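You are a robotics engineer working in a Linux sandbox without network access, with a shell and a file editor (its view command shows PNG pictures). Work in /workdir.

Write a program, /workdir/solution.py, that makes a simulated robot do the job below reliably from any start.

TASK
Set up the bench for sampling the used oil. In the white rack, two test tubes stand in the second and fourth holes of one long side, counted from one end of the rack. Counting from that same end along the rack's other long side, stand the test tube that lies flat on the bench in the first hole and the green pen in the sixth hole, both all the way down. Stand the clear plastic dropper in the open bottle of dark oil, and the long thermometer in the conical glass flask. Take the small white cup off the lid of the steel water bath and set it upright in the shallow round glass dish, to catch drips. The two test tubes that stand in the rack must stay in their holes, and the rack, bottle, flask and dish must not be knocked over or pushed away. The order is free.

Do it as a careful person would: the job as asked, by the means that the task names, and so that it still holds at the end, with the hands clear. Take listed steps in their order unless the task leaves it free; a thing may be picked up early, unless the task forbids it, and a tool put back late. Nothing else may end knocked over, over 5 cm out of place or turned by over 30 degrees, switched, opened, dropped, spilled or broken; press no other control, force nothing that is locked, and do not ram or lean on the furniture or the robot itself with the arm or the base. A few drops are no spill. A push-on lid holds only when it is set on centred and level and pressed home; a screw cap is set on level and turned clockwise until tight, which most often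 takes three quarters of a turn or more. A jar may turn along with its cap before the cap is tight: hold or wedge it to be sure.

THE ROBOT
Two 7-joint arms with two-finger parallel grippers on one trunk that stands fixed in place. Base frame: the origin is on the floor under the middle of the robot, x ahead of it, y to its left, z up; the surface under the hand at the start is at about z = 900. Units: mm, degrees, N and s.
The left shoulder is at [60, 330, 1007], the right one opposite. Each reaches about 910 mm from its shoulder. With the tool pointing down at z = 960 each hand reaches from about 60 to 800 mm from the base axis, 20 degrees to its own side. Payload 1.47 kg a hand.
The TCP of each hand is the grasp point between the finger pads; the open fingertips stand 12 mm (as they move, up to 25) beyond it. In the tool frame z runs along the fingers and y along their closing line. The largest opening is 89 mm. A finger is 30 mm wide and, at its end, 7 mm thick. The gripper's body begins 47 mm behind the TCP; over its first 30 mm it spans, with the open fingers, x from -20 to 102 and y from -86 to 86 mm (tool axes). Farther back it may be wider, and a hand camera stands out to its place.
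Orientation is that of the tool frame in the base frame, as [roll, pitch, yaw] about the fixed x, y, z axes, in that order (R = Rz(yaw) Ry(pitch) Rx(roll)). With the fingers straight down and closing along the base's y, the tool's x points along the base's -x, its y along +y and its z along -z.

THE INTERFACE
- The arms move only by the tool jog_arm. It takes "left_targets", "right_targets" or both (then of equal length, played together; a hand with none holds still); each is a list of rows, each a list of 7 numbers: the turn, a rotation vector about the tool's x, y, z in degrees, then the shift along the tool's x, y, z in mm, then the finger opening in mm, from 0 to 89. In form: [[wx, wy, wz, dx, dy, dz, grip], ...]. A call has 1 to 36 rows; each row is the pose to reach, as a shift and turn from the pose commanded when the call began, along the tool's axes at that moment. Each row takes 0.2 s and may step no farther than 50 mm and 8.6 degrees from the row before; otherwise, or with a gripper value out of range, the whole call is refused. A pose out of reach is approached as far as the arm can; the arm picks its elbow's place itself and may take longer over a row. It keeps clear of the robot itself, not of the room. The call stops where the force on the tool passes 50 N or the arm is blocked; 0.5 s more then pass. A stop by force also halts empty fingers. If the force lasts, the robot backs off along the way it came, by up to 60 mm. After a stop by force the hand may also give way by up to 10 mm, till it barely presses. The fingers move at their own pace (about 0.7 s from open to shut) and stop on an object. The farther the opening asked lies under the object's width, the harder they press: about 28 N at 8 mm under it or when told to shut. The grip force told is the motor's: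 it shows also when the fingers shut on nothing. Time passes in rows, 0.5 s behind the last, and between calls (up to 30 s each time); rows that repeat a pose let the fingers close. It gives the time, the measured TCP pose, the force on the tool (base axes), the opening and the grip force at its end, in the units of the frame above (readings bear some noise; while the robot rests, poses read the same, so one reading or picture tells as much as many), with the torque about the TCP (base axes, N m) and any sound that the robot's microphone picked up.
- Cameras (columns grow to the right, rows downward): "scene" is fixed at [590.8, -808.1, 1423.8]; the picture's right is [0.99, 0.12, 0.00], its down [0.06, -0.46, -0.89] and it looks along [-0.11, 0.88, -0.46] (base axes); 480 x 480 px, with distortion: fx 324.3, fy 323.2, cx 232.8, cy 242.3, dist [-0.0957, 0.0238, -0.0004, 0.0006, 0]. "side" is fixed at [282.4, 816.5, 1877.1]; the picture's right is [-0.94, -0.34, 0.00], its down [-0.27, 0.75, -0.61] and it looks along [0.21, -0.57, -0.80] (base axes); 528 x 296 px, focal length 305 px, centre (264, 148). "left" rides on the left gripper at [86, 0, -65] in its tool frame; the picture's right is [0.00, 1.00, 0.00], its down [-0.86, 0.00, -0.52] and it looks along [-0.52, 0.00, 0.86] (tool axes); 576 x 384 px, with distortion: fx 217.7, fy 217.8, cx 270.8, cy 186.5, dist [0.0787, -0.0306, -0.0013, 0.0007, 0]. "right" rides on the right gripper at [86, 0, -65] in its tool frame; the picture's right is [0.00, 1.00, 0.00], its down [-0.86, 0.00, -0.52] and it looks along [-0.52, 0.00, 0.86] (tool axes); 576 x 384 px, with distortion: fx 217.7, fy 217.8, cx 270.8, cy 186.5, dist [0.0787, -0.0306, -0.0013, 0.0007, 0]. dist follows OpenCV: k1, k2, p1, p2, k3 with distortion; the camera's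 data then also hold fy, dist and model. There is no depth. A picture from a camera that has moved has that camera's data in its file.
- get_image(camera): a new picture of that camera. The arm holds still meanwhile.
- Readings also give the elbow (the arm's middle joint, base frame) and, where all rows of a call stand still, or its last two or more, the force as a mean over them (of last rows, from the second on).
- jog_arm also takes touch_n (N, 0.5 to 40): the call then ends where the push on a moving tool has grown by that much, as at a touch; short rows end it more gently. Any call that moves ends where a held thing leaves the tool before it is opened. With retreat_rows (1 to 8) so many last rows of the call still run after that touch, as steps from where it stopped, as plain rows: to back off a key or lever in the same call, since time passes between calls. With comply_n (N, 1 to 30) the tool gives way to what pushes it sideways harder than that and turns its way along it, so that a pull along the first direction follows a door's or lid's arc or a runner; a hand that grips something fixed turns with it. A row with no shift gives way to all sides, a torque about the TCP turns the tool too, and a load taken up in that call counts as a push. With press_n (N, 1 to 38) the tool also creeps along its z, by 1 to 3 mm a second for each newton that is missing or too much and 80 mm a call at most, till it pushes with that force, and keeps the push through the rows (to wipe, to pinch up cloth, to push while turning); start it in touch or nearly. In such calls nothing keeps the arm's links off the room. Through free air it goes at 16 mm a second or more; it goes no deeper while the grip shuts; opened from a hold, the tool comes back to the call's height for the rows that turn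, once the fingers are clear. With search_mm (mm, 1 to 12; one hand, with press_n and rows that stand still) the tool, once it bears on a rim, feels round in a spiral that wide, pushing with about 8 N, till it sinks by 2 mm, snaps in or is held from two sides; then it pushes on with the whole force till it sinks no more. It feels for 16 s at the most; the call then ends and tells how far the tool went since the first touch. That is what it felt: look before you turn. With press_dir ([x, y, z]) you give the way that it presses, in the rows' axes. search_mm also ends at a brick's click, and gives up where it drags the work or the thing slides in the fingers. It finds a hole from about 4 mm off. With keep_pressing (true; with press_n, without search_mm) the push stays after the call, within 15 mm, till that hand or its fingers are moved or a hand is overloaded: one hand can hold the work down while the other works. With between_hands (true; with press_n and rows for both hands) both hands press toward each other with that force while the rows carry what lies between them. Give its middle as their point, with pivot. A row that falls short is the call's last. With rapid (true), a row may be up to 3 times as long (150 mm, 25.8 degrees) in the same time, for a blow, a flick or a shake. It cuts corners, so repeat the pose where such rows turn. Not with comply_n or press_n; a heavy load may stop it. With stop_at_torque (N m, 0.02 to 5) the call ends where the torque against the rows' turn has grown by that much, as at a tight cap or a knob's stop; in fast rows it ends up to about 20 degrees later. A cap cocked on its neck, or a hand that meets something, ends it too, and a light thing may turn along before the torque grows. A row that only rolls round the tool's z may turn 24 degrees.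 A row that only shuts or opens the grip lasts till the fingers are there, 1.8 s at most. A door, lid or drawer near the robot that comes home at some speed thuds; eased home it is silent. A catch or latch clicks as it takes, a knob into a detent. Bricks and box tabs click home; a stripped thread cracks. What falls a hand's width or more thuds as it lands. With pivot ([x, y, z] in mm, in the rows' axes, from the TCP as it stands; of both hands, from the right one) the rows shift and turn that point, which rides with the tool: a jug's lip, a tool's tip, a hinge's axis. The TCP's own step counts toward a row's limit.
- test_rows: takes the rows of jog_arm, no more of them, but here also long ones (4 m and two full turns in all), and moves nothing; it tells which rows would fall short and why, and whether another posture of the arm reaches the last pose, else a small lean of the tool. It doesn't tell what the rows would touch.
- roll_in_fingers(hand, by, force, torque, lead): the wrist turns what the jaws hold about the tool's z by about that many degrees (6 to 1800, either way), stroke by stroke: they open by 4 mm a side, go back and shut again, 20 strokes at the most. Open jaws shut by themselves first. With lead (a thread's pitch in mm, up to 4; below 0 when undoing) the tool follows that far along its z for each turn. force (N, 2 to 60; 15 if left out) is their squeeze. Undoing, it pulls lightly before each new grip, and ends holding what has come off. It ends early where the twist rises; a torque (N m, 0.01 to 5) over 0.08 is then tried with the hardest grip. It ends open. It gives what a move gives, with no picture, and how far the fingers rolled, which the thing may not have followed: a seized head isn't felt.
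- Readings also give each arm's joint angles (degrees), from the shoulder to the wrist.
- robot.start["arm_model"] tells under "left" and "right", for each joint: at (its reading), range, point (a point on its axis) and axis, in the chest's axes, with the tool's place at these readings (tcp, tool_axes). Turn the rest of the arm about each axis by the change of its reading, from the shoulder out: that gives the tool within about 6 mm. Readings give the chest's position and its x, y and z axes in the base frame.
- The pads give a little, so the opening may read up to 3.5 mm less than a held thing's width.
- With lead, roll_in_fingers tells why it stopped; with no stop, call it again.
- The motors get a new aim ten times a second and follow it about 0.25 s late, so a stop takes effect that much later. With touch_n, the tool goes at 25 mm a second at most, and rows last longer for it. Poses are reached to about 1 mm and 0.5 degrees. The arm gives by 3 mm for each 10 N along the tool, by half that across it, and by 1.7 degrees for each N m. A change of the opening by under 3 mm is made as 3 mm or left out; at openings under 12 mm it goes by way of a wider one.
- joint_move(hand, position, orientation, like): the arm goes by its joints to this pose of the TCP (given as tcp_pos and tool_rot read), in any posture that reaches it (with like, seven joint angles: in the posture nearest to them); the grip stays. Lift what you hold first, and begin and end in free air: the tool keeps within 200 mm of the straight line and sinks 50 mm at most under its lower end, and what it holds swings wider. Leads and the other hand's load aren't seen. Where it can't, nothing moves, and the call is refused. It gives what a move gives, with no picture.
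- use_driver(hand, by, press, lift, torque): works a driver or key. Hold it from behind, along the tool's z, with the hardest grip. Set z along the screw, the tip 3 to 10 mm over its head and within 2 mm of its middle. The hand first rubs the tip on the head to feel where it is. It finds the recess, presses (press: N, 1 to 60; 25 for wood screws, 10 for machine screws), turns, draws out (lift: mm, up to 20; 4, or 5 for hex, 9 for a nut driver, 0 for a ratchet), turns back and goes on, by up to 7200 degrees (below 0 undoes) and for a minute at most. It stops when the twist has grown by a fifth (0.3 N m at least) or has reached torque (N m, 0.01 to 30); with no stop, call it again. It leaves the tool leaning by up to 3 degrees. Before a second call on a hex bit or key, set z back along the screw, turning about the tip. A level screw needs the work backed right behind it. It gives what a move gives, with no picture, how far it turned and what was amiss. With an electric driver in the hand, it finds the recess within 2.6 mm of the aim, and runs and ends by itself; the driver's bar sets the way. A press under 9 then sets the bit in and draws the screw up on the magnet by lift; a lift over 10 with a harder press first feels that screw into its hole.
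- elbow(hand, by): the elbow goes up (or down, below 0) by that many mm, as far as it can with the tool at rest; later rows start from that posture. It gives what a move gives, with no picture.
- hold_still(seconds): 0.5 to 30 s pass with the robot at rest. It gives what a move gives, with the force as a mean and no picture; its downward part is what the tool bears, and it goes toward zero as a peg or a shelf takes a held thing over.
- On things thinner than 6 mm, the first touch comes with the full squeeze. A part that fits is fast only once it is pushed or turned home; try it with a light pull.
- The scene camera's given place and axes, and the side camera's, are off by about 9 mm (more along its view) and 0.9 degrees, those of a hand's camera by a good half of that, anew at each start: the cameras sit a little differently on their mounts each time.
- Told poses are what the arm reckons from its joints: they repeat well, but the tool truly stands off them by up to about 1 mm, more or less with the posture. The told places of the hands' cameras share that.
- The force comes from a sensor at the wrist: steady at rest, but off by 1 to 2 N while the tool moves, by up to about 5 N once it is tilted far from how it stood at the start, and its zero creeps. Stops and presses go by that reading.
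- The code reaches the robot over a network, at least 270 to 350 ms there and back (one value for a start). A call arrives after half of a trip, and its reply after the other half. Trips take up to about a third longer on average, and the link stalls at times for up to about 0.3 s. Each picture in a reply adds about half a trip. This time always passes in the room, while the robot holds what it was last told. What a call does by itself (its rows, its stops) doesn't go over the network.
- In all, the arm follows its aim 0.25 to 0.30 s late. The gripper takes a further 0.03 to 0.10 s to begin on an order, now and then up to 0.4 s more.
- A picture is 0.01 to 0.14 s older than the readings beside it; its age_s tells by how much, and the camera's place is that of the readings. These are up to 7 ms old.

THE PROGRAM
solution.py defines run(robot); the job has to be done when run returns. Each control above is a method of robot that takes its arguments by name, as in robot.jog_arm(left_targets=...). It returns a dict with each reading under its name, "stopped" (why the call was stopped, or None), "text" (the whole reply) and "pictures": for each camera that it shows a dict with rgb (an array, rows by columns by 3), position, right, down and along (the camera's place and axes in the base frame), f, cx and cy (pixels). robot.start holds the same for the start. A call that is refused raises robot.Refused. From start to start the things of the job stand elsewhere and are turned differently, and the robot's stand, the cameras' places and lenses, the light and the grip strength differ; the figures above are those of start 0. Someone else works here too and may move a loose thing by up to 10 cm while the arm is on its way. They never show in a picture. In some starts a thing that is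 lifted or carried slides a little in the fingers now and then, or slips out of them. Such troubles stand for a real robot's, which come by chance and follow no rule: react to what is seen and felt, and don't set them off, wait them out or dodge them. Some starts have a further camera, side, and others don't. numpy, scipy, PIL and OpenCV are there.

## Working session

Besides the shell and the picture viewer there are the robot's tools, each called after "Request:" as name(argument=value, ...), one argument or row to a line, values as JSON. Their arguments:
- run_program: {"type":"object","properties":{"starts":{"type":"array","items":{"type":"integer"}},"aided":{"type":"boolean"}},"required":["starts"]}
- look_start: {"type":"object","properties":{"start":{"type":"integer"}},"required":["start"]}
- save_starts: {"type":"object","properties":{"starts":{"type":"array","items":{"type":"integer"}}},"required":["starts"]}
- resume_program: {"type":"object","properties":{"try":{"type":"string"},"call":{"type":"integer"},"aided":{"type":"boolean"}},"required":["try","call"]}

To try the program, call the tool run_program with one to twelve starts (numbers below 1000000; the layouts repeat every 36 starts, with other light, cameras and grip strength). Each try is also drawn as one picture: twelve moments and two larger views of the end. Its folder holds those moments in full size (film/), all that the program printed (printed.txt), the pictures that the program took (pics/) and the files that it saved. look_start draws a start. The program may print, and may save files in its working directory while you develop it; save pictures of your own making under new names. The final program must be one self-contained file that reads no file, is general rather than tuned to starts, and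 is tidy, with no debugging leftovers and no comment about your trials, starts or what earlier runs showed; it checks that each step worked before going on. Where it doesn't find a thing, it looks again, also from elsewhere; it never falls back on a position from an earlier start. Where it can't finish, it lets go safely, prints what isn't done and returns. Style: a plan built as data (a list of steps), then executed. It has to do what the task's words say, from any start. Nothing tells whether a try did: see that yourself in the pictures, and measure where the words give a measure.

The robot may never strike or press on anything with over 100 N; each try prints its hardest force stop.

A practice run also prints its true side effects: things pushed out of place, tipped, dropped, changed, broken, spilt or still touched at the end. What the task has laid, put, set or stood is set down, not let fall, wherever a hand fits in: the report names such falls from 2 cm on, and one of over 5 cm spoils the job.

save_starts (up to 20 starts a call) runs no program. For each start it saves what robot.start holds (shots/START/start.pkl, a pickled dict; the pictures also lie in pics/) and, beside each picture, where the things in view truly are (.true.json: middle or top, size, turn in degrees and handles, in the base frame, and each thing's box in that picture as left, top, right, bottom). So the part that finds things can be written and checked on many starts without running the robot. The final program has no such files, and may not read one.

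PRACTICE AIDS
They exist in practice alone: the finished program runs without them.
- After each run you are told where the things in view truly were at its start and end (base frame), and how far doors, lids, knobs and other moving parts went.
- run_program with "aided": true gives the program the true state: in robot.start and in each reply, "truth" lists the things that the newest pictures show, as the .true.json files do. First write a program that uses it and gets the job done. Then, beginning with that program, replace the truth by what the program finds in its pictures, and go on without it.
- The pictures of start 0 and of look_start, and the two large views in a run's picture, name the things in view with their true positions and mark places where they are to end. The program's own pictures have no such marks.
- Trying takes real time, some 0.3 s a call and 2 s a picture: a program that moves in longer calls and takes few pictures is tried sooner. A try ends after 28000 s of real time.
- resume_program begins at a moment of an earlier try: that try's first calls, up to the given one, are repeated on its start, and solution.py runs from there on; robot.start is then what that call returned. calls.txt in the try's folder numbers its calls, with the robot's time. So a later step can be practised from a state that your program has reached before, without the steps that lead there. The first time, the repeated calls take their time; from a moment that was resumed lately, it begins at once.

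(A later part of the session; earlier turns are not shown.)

```bash
cd /workdir; cat parts/p82_rings.py parts/p83_rods.py parts/p91_move.py
```

```text
# ---------------------------------------------------------------- finding round things by their rims

@dataclass(frozen=True)
class Ring:
    z: float
    radius: float
    beside: float       # how far to each side of the line the ground is sampled
    contrast: float     # by how much the line is typically darker than that


RINGS = {
    'bottle': (Ring(1015.0, 18.0, 5.0, 0.35),),
    'flask': (Ring(1041.0, 16.7, 2.6, 0.07), Ring(1043.0, 18.0, 5.5, 0.07)),
    'dish': (Ring(912.0, 42.5, 4.5, 0.05),),
    'cup on the lid': (Ring(1207.0, 13.5, 3.0, -0.12),),
    'cup': (Ring(923.0, 13.5, 3.0, -0.06),),
    'standing tube': (Ring(1053.0, 8.3, 2.4, 0.07),),
}


def ridge(middle, one, other, contrast):
    """From -1 to 1: how clearly the middle is lower than both of its sides (higher, if contrast is below 0)."""
    step = np.abs((one - other) / contrast)
    return np.tanh(((one + other) / 2 - middle) / contrast - np.maximum(0.25 * step, 0.6 * step - 0.7))


def ring_map(patch, view, ring, screens=()):
    """How much each place of the patch looks like the middle of the ring, and how much the view counts there."""
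    light, cover = patch.lay(view, 'light', screens)
    light = blur(light, max(0.6, 0.2 * ring.beside / patch.step))
    worth = cover * view.worth(patch.points, min(0.9 * ring.beside + 0.8, 4.5))
    ahead = patch.ahead
    outward = circle(24)[0]
    lines = [ridge(light, ahead(light, ring.beside * out), ahead(light, -ring.beside * out), ring.contrast)
             for out in outward[:12]]
    score = weight = 0.0
    for k, out in enumerate(outward):
        line = np.maximum(lines[k % 12], -0.4) - 0.7 * np.maximum(lines[(k + 6) % 12], 0)
        score, weight = score + ahead(line * worth, ring.radius * out), weight + ahead(worth, ring.radius * out)
    return score / 24, weight / 24


def fused(maps, step):
    """The weighted mean of several views' scores, which may disagree about a place by a few mm."""
    slack = cv2.getStructuringElement(cv2.MORPH_ELLIPSE, (2 * int(4 / step) + 1,) * 2)
    total = sum((0.75 * cv2.dilate(score, slack) + 0.25 * score) * weight for score, weight in maps)
    return total / (sum(weight ** 2 for _, weight in maps) + 0.15)


def search_ring(views, name, centre, size, yaw=0.0, screens=(), allowed=None):
    """The likeliest middle of a thing's rim within a patch about the centre, and its score."""
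    step, found = 1.0 if np.max(size) < 320 else 2.0, []
    for ring in RINGS[name]:
        border = ring.radius + ring.beside + 2 * step
        patch = Patch(np.r_[centre[:2], ring.z], np.add(size, 2 * border), step, yaw)
        score = fused([ring_map(patch, view, ring, screens) for view in views], step)
        if allowed is not None:
            score = np.where(allowed(patch.points), score, -1)
        found.append(patch.highest(score, border))
    return max(found, key=lambda f: f[1])


def find_standing_tubes(views, frame):
    """The rack with its holes counted from the end by the standing tubes, and by how much that reading leads."""
    rims = [search_ring(views, 'standing tube', hole, 22) for hole in apply(frame, HOLES)]
    readings = []
    for end, side in product((1, -1), (1, -1)):
        pair = [rims[6 * (side > 0) + (k - 1 if end > 0 else 6 - k)] for k in (2, 4)]
        rack = Rack(frame @ pose(np.diag([end, end, 1]), 0), side * end)
        readings.append((pair[0][1] + pair[1][1], rack))
    readings.sort(key=lambda reading: -reading[0])
    return readings[0][1], readings[0][0] - readings[1][0]
# ---------------------------------------------------------------- finding rods

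@dataclass(frozen=True)
class Stroke:
    """A line in a rod's look: a 'band' on its axis, its two 'sides', a 'ring' round it, or a 'cap' over an end."""
    shape: str
    span: tuple         # from and to, in mm from the foot
    radius: float
    beside: float       # how far to each side of the line the ground is sampled
    layer: str
    contrast: float     # by how much the line is typically lower than that, in this layer
    weight: float       # below 0: the line must not be there
    wide: bool = False  # whether it serves to look for the rod over a wide area


LOOKS = {
    'test tube': (Stroke('sides', (12, 143), 7.3, 3.0, 'light', 0.03, 3, True),
                  Stroke('band', (12, 143), 2.0, 7.6, 'light', -0.035, 3, True),
                  Stroke('ring', (149.0, 149.0), 8.0, 3.5, 'light', 0.09, 4),
                  Stroke('ring', (149.0, 149.0), 20.0, 3.5, 'light', 0.09, -4),
                  Stroke('cap', (9, 2), 7.0, 3.0, 'light', 0.04, 0.7),
                  Stroke('ring', (1.0, 1.0), 8.0, 3.5, 'light', 0.12, -2),
                  Stroke('band', (-18, -4), 2.0, 7.6, 'light', -0.035, -1),
                  Stroke('band', (156, 170), 2.0, 7.6, 'light', -0.035, -1)),
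    'dropper': (Stroke('band', (30, 148), 1.0, 10.0, 'green', -0.016, 4, True),
                Stroke('band', (6, 32), 0.5, 5.0, 'light', 0.04, 1),
                Stroke('band', (45, 105), 2.8, 7.0, 'light', 0.04, 1.5),
                Stroke('sides', (117, 145), 5.3, 3.5, 'light', 0.04, 2),
                Stroke('cap', (148, 154), 5.0, 3.5, 'light', 0.05, 1),
                Stroke('band', (-18, -3), 0.5, 5.0, 'light', 0.05, -0.7),
                Stroke('band', (160, 176), 1.0, 10.0, 'green', -0.016, -1)),
    'pen': (Stroke('band', (55, 130), 2.0, 9.0, 'green', -0.25, 3, True),
            Stroke('band', (21, 51), 2.5, 8.0, 'light', 0.9, 2),
            Stroke('band', (22, 48), 1.0, 9.0, 'green', -0.2, -1),
            Stroke('band', (-4, 14), 0.0, 9.0, 'light', 0.9, -1),
            Stroke('band', (138, 152), 0.0, 9.0, 'green', -0.25, -1)),
    'thermometer': (Stroke('sides', (25, 268), 4.5, 3.0, 'light', 0.08, 4, True),
                    Stroke('band', (25, 268), 0.0, 8.0, 'warm', -0.05, 1, True),
                    Stroke('band', (4, 14), 1.0, 8.0, 'green', 0.15, 2),
                    Stroke('band', (275, 284), 3.0, 11.0, 'warm', -0.35, 2)),
}
PIECE = 5  # so many neighbouring points of a stroke are averaged against the picture's grain


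@lru_cache(maxsize=None)
def probes(stroke):
    """A stroke's points: how far along the rod, and their offsets and directions as (across, toward the eye, lengthwise).

    The first half of them lie on one side of the rod, the second half on the other."""
    start, end = stroke.span
    along_rod = np.full(PIECE, start)
    if stroke.shape == 'ring':
        angles = np.linspace(-64.0, 64.0, PIECE)
        outward, tangents = heading(angles), heading(angles + 90)
    elif stroke.shape == 'cap':
        angles = np.linspace(20.0, 84.0, PIECE)
        outward, tangents = (heading(a)[:, [0, 2, 1]] * [1, 1, np.sign(end - start)] for a in (angles, angles + 90))
    else:
        along_rod = np.linspace(start, end, PIECE * (1 + int((end - start) / 24)))
        outward, tangents = heading(0.0 * along_rod), np.tile(UP, (len(along_rod), 1))
    return np.tile(along_rod, 2), *(np.concatenate([v, v * [-1, 1, 1]]) for v in (stroke.radius * outward, tangents))


def likeness(view, strokes, feet, axes, hidden=None):
    """For rod poses (n, 3): how much the view shows these strokes there, and how much of them it covers."""
    total = cover = 0.0
    for stroke in strokes:
        along_rod, offsets, tangents = probes(stroke)
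        points = feet[:, None] + along_rod[:, None] * axes[:, None]
        sight = unit(view.eye - points)
        across = unit(np.cross(axes[:, None], sight))
        lengthwise = np.cross(sight, across) if stroke.shape == 'cap' else axes[:, None]
        basis = (across, np.cross(across, axes[:, None]), lengthwise)
        middle = points + sum(offsets[:, k, None] * basis[k] for k in range(3))
        aside = stroke.beside * unit(np.cross(sum(tangents[:, k, None] * basis[k] for k in range(3)), sight))
        ground = points if stroke.shape == 'band' else middle
        pixels = view.project(np.stack([middle, ground + aside, ground - aside]))
        seen = (view.read('clear', pixels) > 0.99).all(0) & (True if hidden is None else ~hidden(points))
        pieces = (len(feet), 2, -1, PIECE)
        values = (view.read(stroke.layer, pixels) * seen).reshape(3, *pieces).mean(-1)
        share = seen.reshape(pieces).mean(-1)
        halves = (np.maximum(ridge(*values / (share + 1e-6), stroke.contrast), -0.5) * share).mean(2)
        value = 0.5 * (halves.min(1) + halves.mean(1))
        total = total + stroke.weight * (value if stroke.weight > 0 else np.maximum(value, 0))
        cover = cover + max(stroke.weight, 0) * seen.mean(1)
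    whole = sum(max(stroke.weight, 0) for stroke in strokes)
    return total / whole, cover / whole


def fit_lying(view, name, rod, screens, rough=False):
    """Refines a lying rod's place, known to a few mm or only roughly: the rod, its likeness and its cover."""
    half = RODS[name].length / 2
    middle, direction = rod.at(half), bearing(rod.axis)
    marks = np.arange(-3 * half - 20, 3 * half + 20, 4.0)
    screened = view.screened(rod.at(half + marks), screens)

    def hidden(points):
        return np.interp((points - rod.at(half)) @ rod.axis, marks, screened) > 0.5

    look, body = LOOKS[name], [stroke for stroke in LOOKS[name] if stroke.wide]
    sliding, fine, tilt = np.arange(-0.7 * half, 0.7 * half, 1.5), np.arange(-1.0, 1.1, 0.5), 75 / half
    if rough:
        stages = [(body, [0], np.arange(-6.0, 6.1, 1.5), tilt * np.arange(-4.5, 4.6, 1.5)), (body, sliding[::4], [0], [0]),
                  (body, [0], 2 * fine, 2 * tilt * fine), (look, sliding, [0], [0]), (look, 2 * fine, 2 * fine, [0])]
    else:
        stages = [(look, np.arange(-12.0, 12.1), np.arange(-5.0, 5.1), 3 * tilt * fine)]
    stages += [(look, [0], fine, 1.2 * tilt * fine), (look, fine, fine, [0])]
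    for strokes, *steps in stages:
        ahead, aside, turned = np.array(list(product(*steps)), float).T
        middles = middle + ahead[:, None] * heading(direction) + aside[:, None] * heading(direction + 90)
        axes = heading(direction + turned)
        score, cover = likeness(view, strokes, middles - half * axes, axes, hidden)
        best = np.argmax(score / (cover + 0.3) - (2e-4 if rough else 2e-3) * (np.abs(ahead) + np.abs(aside) + np.abs(turned)))
        middle, direction = middles[best], direction + turned[best]
    return lying(name, middle, direction), float(score[best]), float(cover[best])


def weigh_rod(views, name, rod, screens):
    """What the best views make of a rod that may lie either way round: the rod, its score and its lead."""
    points = rod.at(np.linspace(0, RODS[name].length, 9))
    worths = [view.worth(points, 4.0).mean() * (view.sees(points) & ~view.screened(points, screens)).mean() ** 2
              for view in views]
    order = [k for k in np.argsort(worths)[::-1][:5] if worths[k] > max(0.5 * max(worths), 0.1)]
    readings = [(0.0, rod)]
    for way in (rod, Rod(points[-1], -rod.axis)) if order else ():
        fits = [fit_lying(views[k], name, way, screens, True) for k in order]
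        weights = [worths[k] ** 2 for k in order]
        score = np.dot(weights, [fit[1] for fit in fits]) / (np.dot(weights, [fit[2] for fit in fits]) + 0.1)
        readings.append((float(score), fits[np.argmax([w * fit[1] for w, fit in zip(weights, fits)])][0]))
    readings.sort(key=lambda reading: -reading[0])
    return readings[0][1], readings[0][0], readings[0][0] - readings[min(1, len(order))][0]


def line_maps(patch, view, strokes, directions, screens, allowed):
    """For each direction, how much each place looks like a piece of the rod; and how much the view counts there."""
    cover = patch.lay(view, 'light', screens)[1] * allowed
    worth = np.float32(cv2.erode(cover, np.ones((5, 5))) * view.worth(patch.points, 3.6))
    maps = np.zeros((len(directions), *patch.shape), np.float32)
    x, y, width, height = cv2.boundingRect(np.uint8(worth > 0.2))
    window = np.s_[y:y + height, x:x + width]
    for stroke in strokes if min(width, height) > 10 else ():
        image = patch.lay(view, stroke.layer)[0][window]
        image = blur(image, 0.7) if stroke.shape == 'band' else image
        for k, direction in enumerate(directions):
            smooth, aside = patch.mean_along(image, 24.0 * heading(direction)), heading(direction + 90)
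            line = np.maximum(ridge(smooth, patch.ahead(smooth, stroke.beside * aside),
                                    patch.ahead(smooth, -stroke.beside * aside), 0.6 * stroke.contrast), -0.1)
            if stroke.shape == 'sides':
                line = cv2.dilate(line, cv2.getStructuringElement(cv2.MORPH_CROSS, (3, 3)))
                line = np.minimum(patch.ahead(line, stroke.radius * aside), patch.ahead(line, -stroke.radius * aside))
            maps[k][window] += line * worth[window] / len(strokes)
    for k, direction in enumerate(directions if min(width, height) > 10 else ()):
        maps[k][window] = cv2.dilate(patch.mean_along(maps[k][window], 60.0 * heading(direction)), np.ones((3, 3)))
    return maps, worth


def search_rod(views, name, centre, size, yaw, screens, allowed):
    """The likeliest lying rod within a patch about the centre: the rod, its score, and the lead of that way round."""
    kind, strokes = RODS[name], [stroke for stroke in LOOKS[name] if stroke.wide]
    patch = Patch(np.r_[centre[:2], BENCH_Z + kind.height], size, 2.0, yaw)
    directions, free = np.arange(0.0, 180.0, 5.0), np.float32(allowed(patch.points))
    total, weight = np.zeros((len(directions), *patch.shape), np.float32), 0.15
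    for view in views:
        maps, worth = line_maps(patch, view, strokes, directions, screens, free)
        total += maps * worth
        weight = weight + worth ** 2
    length = strokes[0].span[1] - strokes[0].span[0]
    score = np.array([patch.mean_along(m / weight, (length - 40) * heading(d)) for m, d in zip(total, directions)])
    best, found = score.max(0) * free, []
    search_rod.dbg = patch, best.copy(), found
    for _ in range(4):
        i, j = np.unravel_index(best.argmax(), best.shape)
        rod = lying(name, patch.at((i, j)), directions[score[:, i, j].argmax()])
        best[Capsule(rod.foot, rod.at(kind.length), 16.0).distance(patch.points) < 0] = -1
        found.append(weigh_rod(views, name, rod, screens))
    return max(found, key=lambda f: f[1])


def standing_likeness(view, name, into, mouth, floor):
    """How much the view shows the rod standing in this mouth, whichever way it leans."""
    play = {'rack': (4.0, 5.0), 'bottle': (9.0, 24.0), 'flask': (10.0, 34.0)}[into]  # at the mouth and at the floor
    ways = np.concatenate([share * circle(count)[0] for share, count in ((0, 1), (0.35, 10), (0.7, 20), (1.0, 32))])
    shifts = np.array([[x, y, 0] for x in (-2.5, 0, 2.5) for y in (-2.5, 0, 2.5)])
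    feet = (np.r_[mouth[:2], floor] - play[1] * ways + shifts[:, None]).reshape(-1, 3)
    axes = np.tile(unit(sum(play) * ways + (mouth[2] - floor) * UP), (len(shifts), 1))
    score, cover = likeness(view, LOOKS[name], feet, axes, lambda points: points[..., 2] < mouth[2] + 2)
    return float((score / (cover + 0.1)).max())
# ---------------------------------------------------------------- getting about

class Mover:
    """Takes the arms through the room as it is known."""

    def __init__(self, robot):
        self.arms = Arms(robot)
        self.bench = None
        self.rest = {}

    def space(self, hand, without=(), opening=None, other_at_rest=False):
        other = OTHER[hand]
        spheres = self.arms.spheres(other, self.rest[other] if other_at_rest else None)
        return Space(hand, self.bench.solids(without), spheres, opening or self.arms.opening[hand], self.arms.load[hand])

    def rate(self, hand, ways, without=(), now=None):
        """The best of the ways for this arm with the other one at rest: (cost, posture, way), or None."""
        now = self.arms.joints(hand) if now is None else now
        return self.space(hand, without, 40.0, True).best_posture(now, ways) if ways else None

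    def go(self, hand, ways, without=(), near=None):
        """Takes the hand to the start of the best way that it can get to, and gives that way."""
        self.park(OTHER[hand])
        shunned = []
        for _ in range(3):
            space = self.space(hand, without)
            best = space.best_posture(self.arms.joints(hand) if near is None else near, ways, shunned)
            if best is None:
                break
            if self.arms.travel(hand, space, best[1]):
                return best[2]
            shunned.append(best[1])
        raise Setback('there is no free way for the arm')

    def choose_rests(self):
        """For each arm a folded posture as far from the work as the room allows."""
        for hand in HANDS:
            q = np.array([[swing, lift, 0, 95, 0, 80 - lift, 0] for swing in range(-120, 1, 10) for lift in (-30, -45)], float)
            room = Space(hand, self.bench.solids(), np.array([[0, 0, -1e3, 1]]), 89.0).gap(q)
            over_bench = self.bench.local(link_frames(hand, q)[:, 7, :3, 3])[:, 0]
            cost = np.maximum(over_bench - 100, 0) / 10 + np.abs(q[:, 0] + 60) / 10 + np.maximum(60 - room, 0)
            self.rest[hand] = q[cost.argmin()]

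    def park(self, hand):
        goal = np.r_[self.rest[hand][:6], np.clip(self.arms.joints(hand)[6], -90, 90)]
        resting = np.linalg.norm(self.arms.tool(hand)[:3, 3] - link_frames(hand, goal)[7, :3, 3]) < 20
        if not resting and not self.arms.travel(hand, self.space(hand), goal):
            raise Setback('there is no free way for the arm')
```

```bash
cd /workdir; cat parts/p92_find.py
```

```text
# ---------------------------------------------------------------- looking for the things

# The score from which a thing counts as seen, in the order in which they are looked for.
SURE = {'bottle': 0.28, 'flask': 0.32, 'dish': 0.3, 'pen': 0.55, 'thermometer': 0.45, 'dropper': 0.45, 'test tube': 0.36,
        'cup': 0.42, 'rack': 0.3}
CLEAR_LEAD = 0.07
LID_SPOTS = ((565, 620, LID_Z), (565, 400, LID_Z))


class Finder(Mover):
    """Looks with the hands' cameras, and keeps the bench's places up to date."""

    def __init__(self, robot):
        super().__init__(robot)
        self.rack_visit = 0

    def look_ways(self, hand, name, target, distance, unlike=()):
        without = (name, 'bench', 'unseen', 'standing tubes', *RODS, *(('bath',) if target[2] >= LID_Z else ()))
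        return view_ways(self.bench, self.arms.mounts[hand], hand, target, distance, self.arms.opening[hand], self.arms.load[hand],
                         unlike, without, {'bottle': 25, 'flask': 25, 'rack': 15}.get(name, 0))

    def look_at(self, name, target, distance, earlier=(), hand=None, near=None):
        """A view of a thing's place from elsewhere than the earlier ones: by the given, the laden or the better hand."""
        hands = [hand] if hand else [h for h in HANDS if self.arms.load[h] is not None] or HANDS
        ways = {h: self.look_ways(h, name, target, distance, [view.eye for view in earlier]) for h in hands}
        if len(hands) > 1:
            hands = sorted(hands, key=lambda h: (self.rate(h, ways[h]) or [np.inf])[0])
        self.go(hands[0], ways[hands[0]], near=near)
        return self.arms.look(hands[0])

    def survey(self, views, wanted):
        """Further looks, till every part of the bench is covered that many times in these views and the new ones."""
        points, screens = survey_points(self.bench), self.bench.screens(())
        need = np.maximum(wanted - sum(coverage(view, points, screens) for view in views), np.zeros(len(points)))
        options = {view.hand: survey_ways(self.bench, view, points) for view in self.arms.start_views if view.hand}
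        chosen = []
        for _ in range(12):
            gains = {hand: [np.minimum(need, covered) @ need for _, covered in options[hand]] for hand in HANDS}
            most = max(max(gains[hand], default=0) for hand in HANDS)
            if most < 4:
                break
            rated = [(best, hand) for hand in HANDS for best in [self.rate(
                hand, [(70 * (1 - gain / most), [tool], covered) for gain, (tool, covered) in zip(gains[hand], options[hand])
                       if gain > 3], now=EASY_POSTURE)] if best]
            if not rated:
                break
            (_, posture, way), hand = min(rated, key=lambda r: r[0][0])
            chosen.append((hand, posture, way))
            need = np.maximum(need - way[2], 0)
        new = []
        for hand in HANDS:
            mine = [c for c in chosen if c[0] == hand]
            while mine:
                _, _, way = mine.pop(int(np.argmin([sweep(c[1] - self.arms.joints(hand)) for c in mine])))
                with suppress(Setback):
                    self.go(hand, [way])
                    new.append(self.arms.look(hand))
        return new

    def sight_rack(self, view, frame):
        """Notes where the holes show in the view, to refine that hand's mount; tells whether enough of them did."""
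        near, score = search_rack([view], frame[:3, 3], 24, bearing(frame[:3, 0]) + np.arange(-3.0, 3.1, 1.5))
        pixels, good = sight_holes(view, near)
        if score > 0.2 and good.sum() > 5:
            view.mount.sightings.append((self.rack_visit, frame, view, pixels, good))
        return score > 0.2 and good.sum() > 5

    def find_rack(self, views, hands=HANDS):
        """Finds the rack and its standing tubes, and with its holes how the hands' cameras truly sit."""
        frame, score = search_rack(views, apply(self.bench.frame, [650, 0, 0]), 900, np.arange(0.0, 180.0, 3.0))
        note('rack', score)
        if score < 0.8 * SURE['rack']:
            return False
        self.bench.places['rack'] = Rack(frame, 1)
        self.rack_visit += 1
        middle = frame[:3, 3]
        sighted = [view for view in views if view.worth(middle, 2.8) > 0.8 and self.sight_rack(view, frame)]
        for round_number in range(3):
            for hand in sorted(hands, key=lambda hand: hand != views[-1].hand):
                mine = [view for view in sighted if view.hand == hand]
                for _ in range(1 + (len(mine) < 2 and not round_number)):
                    with suppress(Setback):
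                        views.append(self.look_at('rack', middle, 240.0, mine, hand))
                        mine.append(views[-1])
                        sighted.append(views[-1])
                        self.sight_rack(views[-1], frame)
            frames = refit_mounts(list(self.arms.mounts.values()))
            self.bench.places['rack'], lead = find_standing_tubes(views, frames.get(self.rack_visit, frame))
            note('standing tubes', lead)
            if lead > 0.2:
                return True
        del self.bench.places['rack']
        return False

    def search(self, name, views, centre=None, size=None):
        """The likeliest place of a thing in the views, its score, and for a rod the lead of that way round."""
        bench = self.bench
        if centre is None:
            centre, size = apply(bench.frame, [650, 70, BENCH_Z]), (700, 1140)
        yaw = bearing(bench.frame[:3, 0])
        if centre[2] >= LID_Z:
            lid = bench.furniture['bath'][0]
            return *search_ring(views, 'cup on the lid', centre, size, yaw, (), lambda p: lid.distance(p - 60 * UP) < -5), 1.0
        screens = bench.screens_for(name)

        def allowed(points):
            ground = np.concatenate([points[..., :2], np.broadcast_to([BENCH_Z + 6, 0.0], points.shape[:-1] + (2,))], -1)
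            clear = gap(ground[..., None, :], screens) > (3 if name in RODS else 15)
            return clear & (bench.local(points)[..., 0] > BENCH_EDGE + 3)

        if name in RODS:
            return search_rod(views, name, centre, size, yaw, screens, allowed)
        return *search_ring(views, name, centre, size, yaw, screens, allowed), 1.0

    def find(self, name, views, centre=None, size=None):
        """Finds a thing in the views, with closer looks at the likeliest place till it is sure; tells whether it did."""
        if name == 'rack':
            return self.find_rack(views, [h for h in HANDS if self.arms.load[h] is not None] or HANDS)
        close = []
        for looks_left in (3, 2, 1, 0):
            place, score, lead = self.search(name, views, centre, size)
            note(name, place, score, lead)
            if (score > SURE[name] and lead > CLEAR_LEAD) or (not looks_left and score > 0.7 * SURE[name]):
                self.bench.places[name] = place
                return True
            if not looks_left or (close and score < 0.35 * SURE[name]):
                break
            with suppress(Setback):
                close.append(self.look_at(name, middle_of(name, place), 290.0 if name == 'thermometer' else 220.0, close))
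                views.append(close[-1])
        return False

    def find_anew(self, name):
        """Looks for a thing about where it was last, then wherever it may be."""
        bench = self.bench
        last = middle_of(name, bench.places.pop(name)) if name in bench.places else bench.lost.pop(name, None)
        if name in VESSELS or name == 'rack':
            bench.unseen = [bench.tall_things() if last is None else Column(last, 210.0, TUBE_TOP)]
        spots = ([] if last is None else [last]) + (list(apply(bench.frame, LID_SPOTS)) if name == 'cup' else [])
        try:
            for spot in spots:
                views = []
                for distance in (260.0,) if spot[2] >= LID_Z else (340.0, 300.0):
                    with suppress(Setback):
                        views.append(self.look_at(name, spot, distance, views))
                if views and self.find(name, views, spot, 300 + (RODS[name].length if name in RODS else 0)):
                    return
            if any(load is not None for load in self.arms.load.values()) or not self.find(name, self.survey([], 1.8)):
                raise Setback(f'the {name} is not to be seen')
        finally:
            bench.unseen = []

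    def get_bearings(self):
        """Finds the bench, looks it over, and finds what stands and lies on it."""
        views = [view for view in self.arms.start_views if view.hand]
        for view in views:
            fit_mount_to_fingers(view)
            view.layers.pop('clear', None)
        self.bench = Bench(find_bench(self.arms.start_views))
        self.choose_rests()
        views += self.survey(views, 1.5)
        self.find('rack', views)
        self.bench.reframe(find_bench(views, self.bench.frame))
        for again in (False, True):
            missing = [name for name in ('rack', *VESSELS, *SEARCH_ORDER) if name not in self.bench.places]
            if missing and again:
                views += self.survey(views, 3.0)
            for name in missing:
                self.find(name, views)
        self.bench.unseen = []

    def still_lies(self, hand, name, near_enough):
        """Refines a lying rod's place in a view from where the hand is; tells whether it still lies about there."""
        rod, half = self.bench.places[name], RODS[name].length / 2
        seen, score, cover = fit_lying(self.arms.look(hand), name, rod, self.bench.screens_for(name))
        off = np.linalg.norm(seen.at(half) - rod.at(half))
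        note('lies', name, seen, score, cover, off)
        if cover < 0.3:
            return True
        if score / cover < (0.4 if name == 'test tube' else 0.8) * SURE[name] or off > near_enough:
            return False
        self.bench.places[name] = seen
        return True

    def refresh(self, name, hand, target, near):
        """Makes sure of where a vessel or the rack stands, by a look with the hand that is about to go there."""
        views = []
        for _ in range(2):
            with suppress(Setback):
                views.append(self.look_at(name, target, 210.0, views, hand, near))
                place, score = self.sight(name, views[-1:], 30)
                off = np.linalg.norm((middle_of(name, place) - middle_of(name, self.bench.places[name]))[:2])
                note('stands', name, place, score, off)
                if score > 0.8 * SURE[name] and off < 7:
                    self.bench.places[name] = place
                    return
        self.find_anew(name)

    def sight(self, name, views, size):
        """The likeliest place of a vessel or the rack near where it is thought to be, and its score."""
        known = self.bench.places[name]
        if name != 'rack':
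            return self.search(name, views, np.r_[known[:2], BENCH_Z], size)[:2]
        frame, score = search_rack(views, known.frame[:3, 3], size, bearing(known.frame[:3, 0]) + np.arange(-2.0, 2.1, 0.5))
        return Rack(frame, known.side), score

    def has_moved(self, hand, name):
        """Whether a view from where the hand is clearly shows a vessel or the rack away from its known place."""
        views = [self.arms.look(hand)]
        here, about = self.sight(name, views, 20)[1], self.sight(name, views, 260)[1]
        note('over', name, here, about)
        return about > max(SURE[name], 2.0 * here + 0.1)

    def is_in_place(self, name, into):
        """Whether the thing is to be seen standing where it belongs."""
        mouth, floor = self.bench.mouth(name, into)
        views = []
        for _ in range(3):
            with suppress(Setback):
                views.append(self.look_at(into, mouth + 25 * UP, 330.0 if name == 'thermometer' else 230.0, views))
                if name in ('cup', 'test tube'):
                    score = search_ring(views[-1:], 'cup' if name == 'cup' else 'standing tube', mouth, 28)[1]
                else:
                    score = standing_likeness(views[-1], name, into, mouth, floor)
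                note('in place', name, score)
                if score > 0.55 * SURE[name]:
                    return True
        return False
```

```bash
cd /workdir; cat parts/p93_work.py; cat dev/aid.py dev/lib.py dev/nt.sh
```

```text
# ---------------------------------------------------------------- the work

@dataclass
class Hold:
    """What a hand holds, and how: a rod with its grasp and its place in the tool frame, or the cup at a tilt."""
    hand: str
    name: str
    grasp: object
    rod: Rod = None


class Worker(Finder):
    """Takes the things up and puts them where they belong."""

    def __init__(self, robot):
        super().__init__(robot)
        self.hold = None

    def take_over(self, hold, load):
        self.hold, self.arms.load[hold.hand] = hold, load
        del self.bench.places[hold.name]

    def let_go(self, opening, rise):
        hand, self.hold = self.hold.hand, None
        self.arms.load[hand] = None
        self.arms.jog(hand, [shifted(self.arms.tool(hand), rise * UP)] * 3, [opening] * 3)

    def check_hold(self):
        name = self.hold.name
        if self.arms.width(self.hold.hand) < 2 * (RODS[name].radius if name in RODS else CUP_RADIUS) - 4.5:
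            raise Dropped(f'the {name} has left the fingers')

    # ------------------------------------------------------------ rods

    def choose_grasp(self, name, into):
        """The hand and grasp that best serve both to take the rod and to stand it in its place."""
        rod, best = self.bench.places[name], (np.inf, None, None)
        for cost, grasp in standing_grasps(name):
            for hand in HANDS:
                if cost + 12 > best[0]:
                    break
                taking = self.rate(hand, grasp_ways(self.bench, hand, name, rod, grasp), (name,), EASY_POSTURE)
                if taking and cost + taking[0] + 6 < best[0]:
                    ways = insertion_ways(self.bench, hand, name, into, grasp.held(name, rod))
                    standing = self.rate(hand, ways, (name,), EASY_POSTURE)
                    if standing and cost + taking[0] + standing[0] < best[0]:
                        best = cost + taking[0] + standing[0], hand, grasp
        return best

    def choose_shift(self, name, into):
        """How to lay a rod down where it can be taken for standing: cost, hand, grasp, and its new place."""
        rod, bench = self.bench.places[name], self.bench
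        takings, standings = [], []
        for hand in HANDS:
            found = []
            for cost, grasp in shifting_grasps(name):
                if len(found) < 3 or cost + 4 < min(f[0] for f in found):
                    taking = self.rate(hand, grasp_ways(bench, hand, name, rod, grasp), (name,), EASY_POSTURE)
                    found += [(cost + taking[0], hand, grasp)] if taking else []
            takings += sorted(found, key=lambda f: f[0])[:2]
            for cost, grasp in standing_grasps(name):
                if sum(s[1] == hand and s[0] < cost + 10 for s in standings) > 1:
                    break
                ways = insertion_ways(bench, hand, name, into, grasp.held(name, lying(name, rod.foot, 0)))
                standing = self.rate(hand, ways, (name,), EASY_POSTURE)
                standings += [(cost + standing[0], hand, grasp)] if standing else []
        standings = [s for hand in HANDS for s in sorted((s for s in standings if s[1] == hand), key=lambda s: s[0])[:2]]

        def cheapest(options, spot):
            best = (np.inf, None, None)
            for cost, hand, grasp in sorted(options, key=lambda option: option[0]):
                if cost + 8 < best[0]:
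                    step = self.rate(hand, grasp_ways(bench, hand, name, spot, grasp)[:2], (name,), EASY_POSTURE)
                    if step and cost + step[0] < best[0]:
                        best = cost + step[0], hand, grasp
            return best

        plans = []
        for cost, spot in free_spots(bench, name)[:400] if takings and standings else ():
            second = cheapest(standings, spot)
            first = cheapest(takings, spot) if second[1] else second
            if first[1]:
                plans.append((cost + first[0] + second[0], first[1], first[2], spot))
                if len(plans) == 14:
                    break
        return min(plans, key=lambda plan: plan[0], default=(np.inf, None, None, None))

    def take_rod(self, hand, name, grasp):
        """Takes the lying rod and lifts it; False if it does not lie where it was thought to."""
        arms, bench, opening = self.arms, self.bench, grasp.opening(name)
        arms.grip(hand, opening)
        planned = grasp.tool(bench.places[name], opening)
        hover = self.go(hand, grasp_ways(bench, hand, name, bench.places[name], grasp))[1][0]
        for height, near_enough in ((30, 14.0), (7, 9.0)):
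            there = self.still_lies(hand, name, near_enough) or name in bench.found_again
            tool = grasp.tool(bench.places[name], opening)
            way = [arms.tool(hand), shifted(tool, height * UP)]
            distance, angle = pose_gap(tool, planned)
            if not (there and distance < 16 and angle < 8 and clear_ways([(0, [*way, tool])], bench.solids((name, 'bench')), opening, 1.0)):
                arms.glide(hand, [hover])
                if not there:
                    self.look_again(name)
                return False
            arms.glide(hand, way[1:])
        arms.feel(hand, shifted(tool, -5 * UP))
        landed, back = arms.tool(hand), [shifted(tool, 30 * UP), hover]
        if landed[2, 3] - tool[2, 3] < 2.5:
            seat, snug = shifted(landed, TIP_ROOM * UP), 2 * RODS[name].radius + 4
            if grasp.roll:
                arms.jog(hand, [seat] * 2, [snug] * 2)
                seat = shifted(seat, grasp.tool(bench.places[name], snug)[:3, 3] - tool[:3, 3])
            arms.jog(hand, [seat] * 3, [arms.opening[hand]] + [max(2 * RODS[name].radius - 9, 0.0)] * 2)
            note('grip', name, landed[2, 3] - tool[2, 3], arms.width(hand))
            if -4.5 < arms.width(hand) - 2 * RODS[name].radius < 4:
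                held = grasp.held(name, bench.places[name])
                self.take_over(Hold(hand, name, grasp, held), rod_spheres(name, held))
                bench.found_again.discard(name)
                arms.glide(hand, back)
                self.check_hold()
                return True
            arms.grip(hand, opening)
        note('missed', name, landed[2, 3] - tool[2, 3])
        arms.glide(hand, back)
        bench.found_again.discard(name)
        self.find_anew(name)
        return False

    def look_again(self, name):
        """Finds a thing anew, and notes if it has not moved after all."""
        before = middle_of(name, self.bench.places[name])
        self.find_anew(name)
        if np.linalg.norm(middle_of(name, self.bench.places[name]) - before) < 8:
            self.bench.found_again.add(name)

    def lay_rod(self, spot):
        arms, hand, name, grasp = self.arms, self.hold.hand, self.hold.name, self.hold.grasp
        hover, low, down = self.go(hand, grasp_ways(self.bench, hand, name, spot, grasp))[1]
        arms.glide(hand, [low, shifted(down, 14 * UP)])
        for force in (2.5, 7.0):
            if arms.tool(hand)[2, 3] > down[2, 3] + 4:
                arms.feel(hand, shifted(down, -5 * UP), force)
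        self.let_go(grasp.opening(name), 1.0 + abs(grasp.roll) / 8)
        self.bench.places[name] = spot
        arms.glide(hand, [low, hover])

    def insert(self, into):
        """Stands the held rod in its place; where it meets the rim, it is tried as if it had turned in the fingers."""
        arms, bench, hand, name, held = self.arms, self.bench, self.hold.hand, self.hold.name, self.hold.rod
        best = self.rate(hand, insertion_ways(bench, hand, name, into, held))
        if not best:
            raise Setback('there is no way into the ' + into)
        self.refresh(into, hand, bench.mouth(name, into)[0], best[1])
        azimuth, lean = self.go(hand, insertion_ways(bench, hand, name, into, held))[2]
        if self.has_moved(hand, into):
            self.find_anew(into)
            azimuth, lean = self.go(hand, insertion_ways(bench, hand, name, into, held))[2]
        mouth, lever = bench.mouth(name, into)[0], self.hold.grasp.grip
        for offset in np.array([0, 1, -1, 2, -2, 3, -3]) * MOUTH_STEP[into]:
            turned = held.turned(lever, np.degrees(offset / lever))
            above, down, back, _ = insertion(bench, name, into, turned, azimuth, lean)
            axis = unit(above[:3, 3] - down[:3, 3])
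            near = shifted(above, (mouth[2] + 12 - CARRY_Z) / axis[2] * axis)
            arms.glide(hand, [near])
            arms.look(hand)  # DEV
            arms.feel(hand, shifted(down, -8 * axis))
            self.check_hold()
            left = (arms.tool(hand)[:3, 3] - down[:3, 3]) @ axis
            note('left to go', name, offset, left)
            if left < 18:
                self.let_go(release_opening(name), 0.5)
                bench.stood[name] = into
                back = shifted(back, max(left, 0.0) * axis)
                return arms.glide(hand, [back, shifted(back, 60 * UP)], 15.0)
            arms.glide(hand, [near], 15.0)
        arms.glide(hand, [above])
        raise Setback(f'the {name} does not go into the {into}')

    def stand(self, name, into):
        for _ in range(7):
            cost, hand, grasp = self.choose_grasp(name, into)
            note('grasp', name, cost, hand, grasp)
            if cost > 45:
                shift_cost, shifter, first, spot = self.choose_shift(name, into)
                note('shift', name, shift_cost, shifter, first)
                if shift_cost < cost + 10:
                    if self.take_rod(shifter, name, first):
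                        self.lay_rod(spot)
                    continue
            if hand is None:
                break
            if self.take_rod(hand, name, grasp):
                return self.insert(into)
        raise Setback('there is no way to take the ' + name)

    # ------------------------------------------------------------ the cup

    def cup_ways_at(self, rim, tilt):
        return cup_ways(self.bench, rim, tilt, ('bath',) if rim[2] > LID_Z else ('bench', 'dish'))

    def in_dish(self):
        return np.r_[self.bench.places['dish'][:2], VESSELS['dish'].floor_z + CUP_HEIGHT]

    def choose_cup_grasp(self):
        best = (np.inf, None, None)
        for tilt, hand in product((0, 15, 30, -15, 45, -30, 58), HANDS):
            taking = self.rate(hand, self.cup_ways_at(self.bench.places['cup'], tilt), ('cup',), EASY_POSTURE)
            setting = taking and self.rate(hand, self.cup_ways_at(self.in_dish(), tilt), ('cup',), EASY_POSTURE)
            if setting and taking[0] + setting[0] < best[0]:
                best = taking[0] + setting[0], hand, tilt
        return best

    def take_cup(self, hand, tilt):
        """Takes the cup and lifts it; False if it does not stand where it was thought to."""
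        arms, bench = self.arms, self.bench
        arms.grip(hand, CUP_OPENING)
        _, (away, _, _), (azimuth, _) = self.go(hand, self.cup_ways_at(bench.places['cup'], tilt))
        for height in (45, 25):
            rim, score, _ = self.search('cup', [arms.look(hand)], bench.places['cup'], 16)
            note('stands', 'cup', rim, score)
            if score > 0.6 * SURE['cup']:
                bench.places['cup'] = rim
            elif 'cup' not in bench.found_again:
                arms.glide(hand, [away])
                self.look_again('cup')
                return False
            grasp = cup_grasp(bench.places['cup'], azimuth, tilt)
            arms.glide(hand, [shifted(grasp, height * UP)])
        bench.found_again.discard('cup')
        arms.feel(hand, grasp)
        back = [shifted(grasp, 45 * UP), away]
        if arms.tool(hand)[2, 3] < grasp[2, 3] + 3 and -4.5 < arms.grip(hand, 2 * CUP_RADIUS - 6) - 2 * CUP_RADIUS < 3:
            self.take_over(Hold(hand, 'cup', tilt), np.array([[*CUP_IN_HAND, 24.0]]))
            arms.glide(hand, back)
            self.check_hold()
            return True
        note('missed', 'cup', arms.tool(hand)[2, 3] - grasp[2, 3], arms.width(hand))
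        arms.grip(hand, CUP_OPENING)
        arms.glide(hand, back)
        self.find_anew('cup')
        return False

    def put_cup(self, rim, into=None):
        arms, hand, tilt = self.arms, self.hold.hand, self.hold.grasp
        away, lifted, down = self.go(hand, self.cup_ways_at(rim, tilt))[1]
        if into and self.has_moved(hand, into):
            raise Setback(f'the {into} has been moved')
        arms.glide(hand, [lifted, shifted(down, 18 * UP)])
        arms.feel(hand, shifted(down, -6 * UP), 2.5)
        self.check_hold()
        note('left to go', 'cup', arms.tool(hand)[2, 3] - down[2, 3])
        if arms.tool(hand)[2, 3] > down[2, 3] + 8:
            arms.glide(hand, [lifted, away])
            raise Setback('the cup came down on something')
        self.let_go(CUP_OPENING, 0.5)
        self.bench.places['cup'] = rim
        arms.glide(hand, [lifted, away])

    def set_upright(self, name, into):
        for _ in range(4):
            _, hand, tilt = self.choose_cup_grasp()
            note('cup', hand, tilt)
            if hand is None:
                break
            if self.take_cup(hand, tilt):
                best = self.rate(hand, self.cup_ways_at(self.in_dish(), tilt))
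                self.refresh(into, hand, self.bench.places[into], best[1] if best else None)
                self.put_cup(self.in_dish(), into)
                self.bench.stood[name] = into
                return
        raise Setback('there is no way to take the cup')

    # ------------------------------------------------------------ steps, and what to do after a setback

    def free_hand(self):
        """Lays down what is still held on a free part of the bench, or notes where it was lost."""
        arms, bench, hold = self.arms, self.bench, self.hold
        if hold is None:
            return
        with suppress(Dropped):
            arms.call('hold_still', seconds=1.0)
            self.check_hold()
            for _, spot in free_spots(bench, hold.name if hold.rod else 'pen')[:120]:
                rim = np.r_[middle_of('pen', spot)[:2], BENCH_Z + CUP_HEIGHT]
                ways = grasp_ways(bench, hold.hand, hold.name, spot, hold.grasp) if hold.rod else self.cup_ways_at(rim, hold.grasp)
                if self.rate(hold.hand, ways):
                    return self.lay_rod(spot) if hold.rod else self.put_cup(rim)
            raise Setback(f'there is no place to lay the {hold.name} down')
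        below = apply(arms.tool(hold.hand), arms.load[hold.hand][:, :3].mean(0))
        on_lid = bench.furniture['bath'][0].distance(np.r_[below[:2], LID_Z - 30]) < 0
        bench.lost[hold.name] = np.r_[below[:2], LID_Z if on_lid else BENCH_Z]
        self.let_go(40.0, 0.0)

    def carry_out(self, step):
        """Does one step and makes sure of it; gives what went wrong, or None."""
        try:
            self.free_hand()
            for name in (step.into, step.thing):
                if name not in self.bench.places:
                    self.find_anew(name)
            getattr(self, step.action)(step.thing, step.into)
            if self.is_in_place(step.thing, step.into):
                return None
            self.bench.lost[step.thing] = np.r_[self.bench.mouth(step.thing, step.into)[0][:2], BENCH_Z]
            self.bench.places.pop(step.thing, None)
            return f'the {step.thing} is not to be seen in its place'
        except Setback as trouble:
            note('SETBACK', type(trouble).__name__, trouble)
            return str(trouble)


@dataclass(frozen=True)
class Step:
    action: str
    thing: str
    into: str


# The tall thermometer comes last, so that it is not in the way of the rest.
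PLAN = [
    Step('stand', 'test tube', 'rack'),
    Step('stand', 'pen', 'rack'),
    Step('stand', 'dropper', 'bottle'),
    Step('set_upright', 'cup', 'dish'),
    Step('stand', 'thermometer', 'flask'),
]
TRIES = 4


def run(robot):
    worker = Worker(robot)
    worker.get_bearings()
    troubles = {}
    for step in PLAN:
        for _ in range(TRIES):
            troubles[step] = worker.carry_out(step)
            if troubles[step] is None:
                break
    with suppress(Setback):
        worker.free_hand()
    for hand in HANDS:
        with suppress(Setback):
            worker.park(hand)
    for step, trouble in troubles.items():
        if trouble:
            print(f'Not done: the {step.thing} in the {step.into} ({trouble}).')
from truthy import *
import lib,traceback
class Tap:
    """records calls and pictures"""
    def __init__(s,robot):
        s.robot=robot;s.start=robot.start;s.Refused=robot.Refused;s.calls=[];s.truth=robot.start.get('truth');s.n=0;s.time=0
    def __getattr__(s,n):
        def f(**k):
            t=time.time()
            try: r=getattr(s.robot,n)(**k)
            except s.robot.Refused as e: s.calls.append((n,k,{'refused':str(e)},None,0));lib.note('refused',n,str(e)[:40]);raise
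            s.truth=r.get('truth',s.truth);s.n+=1;s.time=r.get('time',s.time)
            s.calls.append((n,k,{a:b for a,b in r.items() if a not in('pictures','truth')},r.get('truth'),time.time()-t))
            if r.get('stopped') and 'as was asked' not in r['stopped']: lib.note('STOP',r['stopped'][:160])
            return r
        return f
def start_no(): return int(os.getcwd().split('start')[-1])
LOG=[];NOTES=[];TAP=[]
_view=Arms.view
def view(self,camera,picture):
    v=_view(self,camera,picture);tap=TAP[0]
    LOG.append(dict(picture=picture,hand=v.hand,tool=v.tool,opening=v.opening,load=v.load,truth=tap.truth,call=tap.n,joints={h:self.joints(h) for h in HANDS},hold=bool(W) and W[0].hold and dict(name=W[0].hold.name,grasp=W[0].hold.grasp,rod=W[0].hold.rod),tag=' '.join(f.name for f in traceback.extract_stack()[-7:-2])));return v
Arms.view=view
W=[];_init=Worker.__init__
def init(s,r): _init(s,r);W.append(s)
Worker.__init__=init
def fmt(name,x):
    T=true_places(TAP[0].truth or LAY[start_no()%36]) if name else {}
    if isinstance(x,Rack):
        t=true_places(LAY[start_no()%36])['rack'];return 'e%.1f'%max(np.linalg.norm(x.hole(k,False)-t.hole(k,False)) for k in(1,6))
    if isinstance(x,Rod):
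        if name not in T: return 'e?'
        b=T[name];d=middle_of(name,x)-middle_of(name,b);return 'e%.0f,%.1f,%.0fd'%(d@b.axis,d@np.cross(UP,b.axis),wrap(bearing(x.axis)-bearing(b.axis)))
    if isinstance(x,np.ndarray): return 'e%.1f'%np.linalg.norm((x-T[name])[:2]) if name in T else 'e?'
    if isinstance(x,Grasp): return 'g%.0f p%.0f%s%s'%(x.grip,x.pitch,' cf'*x.camera_at_foot,' r%.0f'%x.roll if x.roll else '')
    if isinstance(x,float): return '%.2f'%x if abs(x)<1 else '%.1f'%x
    return str(x)
def note(*a):
    name=next((x for x in a if isinstance(x,str) and x in SURE),None)
    NOTES.append('%d v%d t%.0f '%(TAP[0].n,len(LOG)-1,TAP[0].time)+' '.join(fmt(name,x) for x in a))
    open('notes.txt','w').write('\n'.join(NOTES)+'\n')
    if a[0] in('SETBACK','STOP','missed'): print(NOTES[-1])
lib.note=note
def run(robot):
    tap=Tap(robot);TAP[:]=[tap];W.clear();LOG.clear();NOTES.clear();t0=time.time()
    try: lib.run(tap)
    finally:
        pickle.dump(LOG,open('views.pkl','wb'));pickle.dump(tap.calls,open('calls.pkl','wb'))
        if W: pickle.dump({h:W[0].arms.mounts[h].change for h in HANDS},open('mounts.pkl','wb'))
        print('real',round(time.time()-t0),'in calls',round(sum(c[4] for c in tap.calls)))
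import glob,os,sys,pickle,json,time
for _f in sorted(glob.glob('/workdir/parts/p*.py')):
    exec(compile(open(_f).read(),_f,'exec'))
np.set_printoptions(precision=2,suppress=True,linewidth=200)
def note(*a): pass
# notes of a run, compact
cut -d' ' -f2,4- /workdir/runs/$(printf %03d ${1%.*})_start${1#*.}/notes.txt | grep -E "${2:-.}" | sed 's/test tube/tube/; s/thermometer/ther/; s/dropper/drop/; s/left to go/LEFT/' | tr '\n' '|'; echo
```

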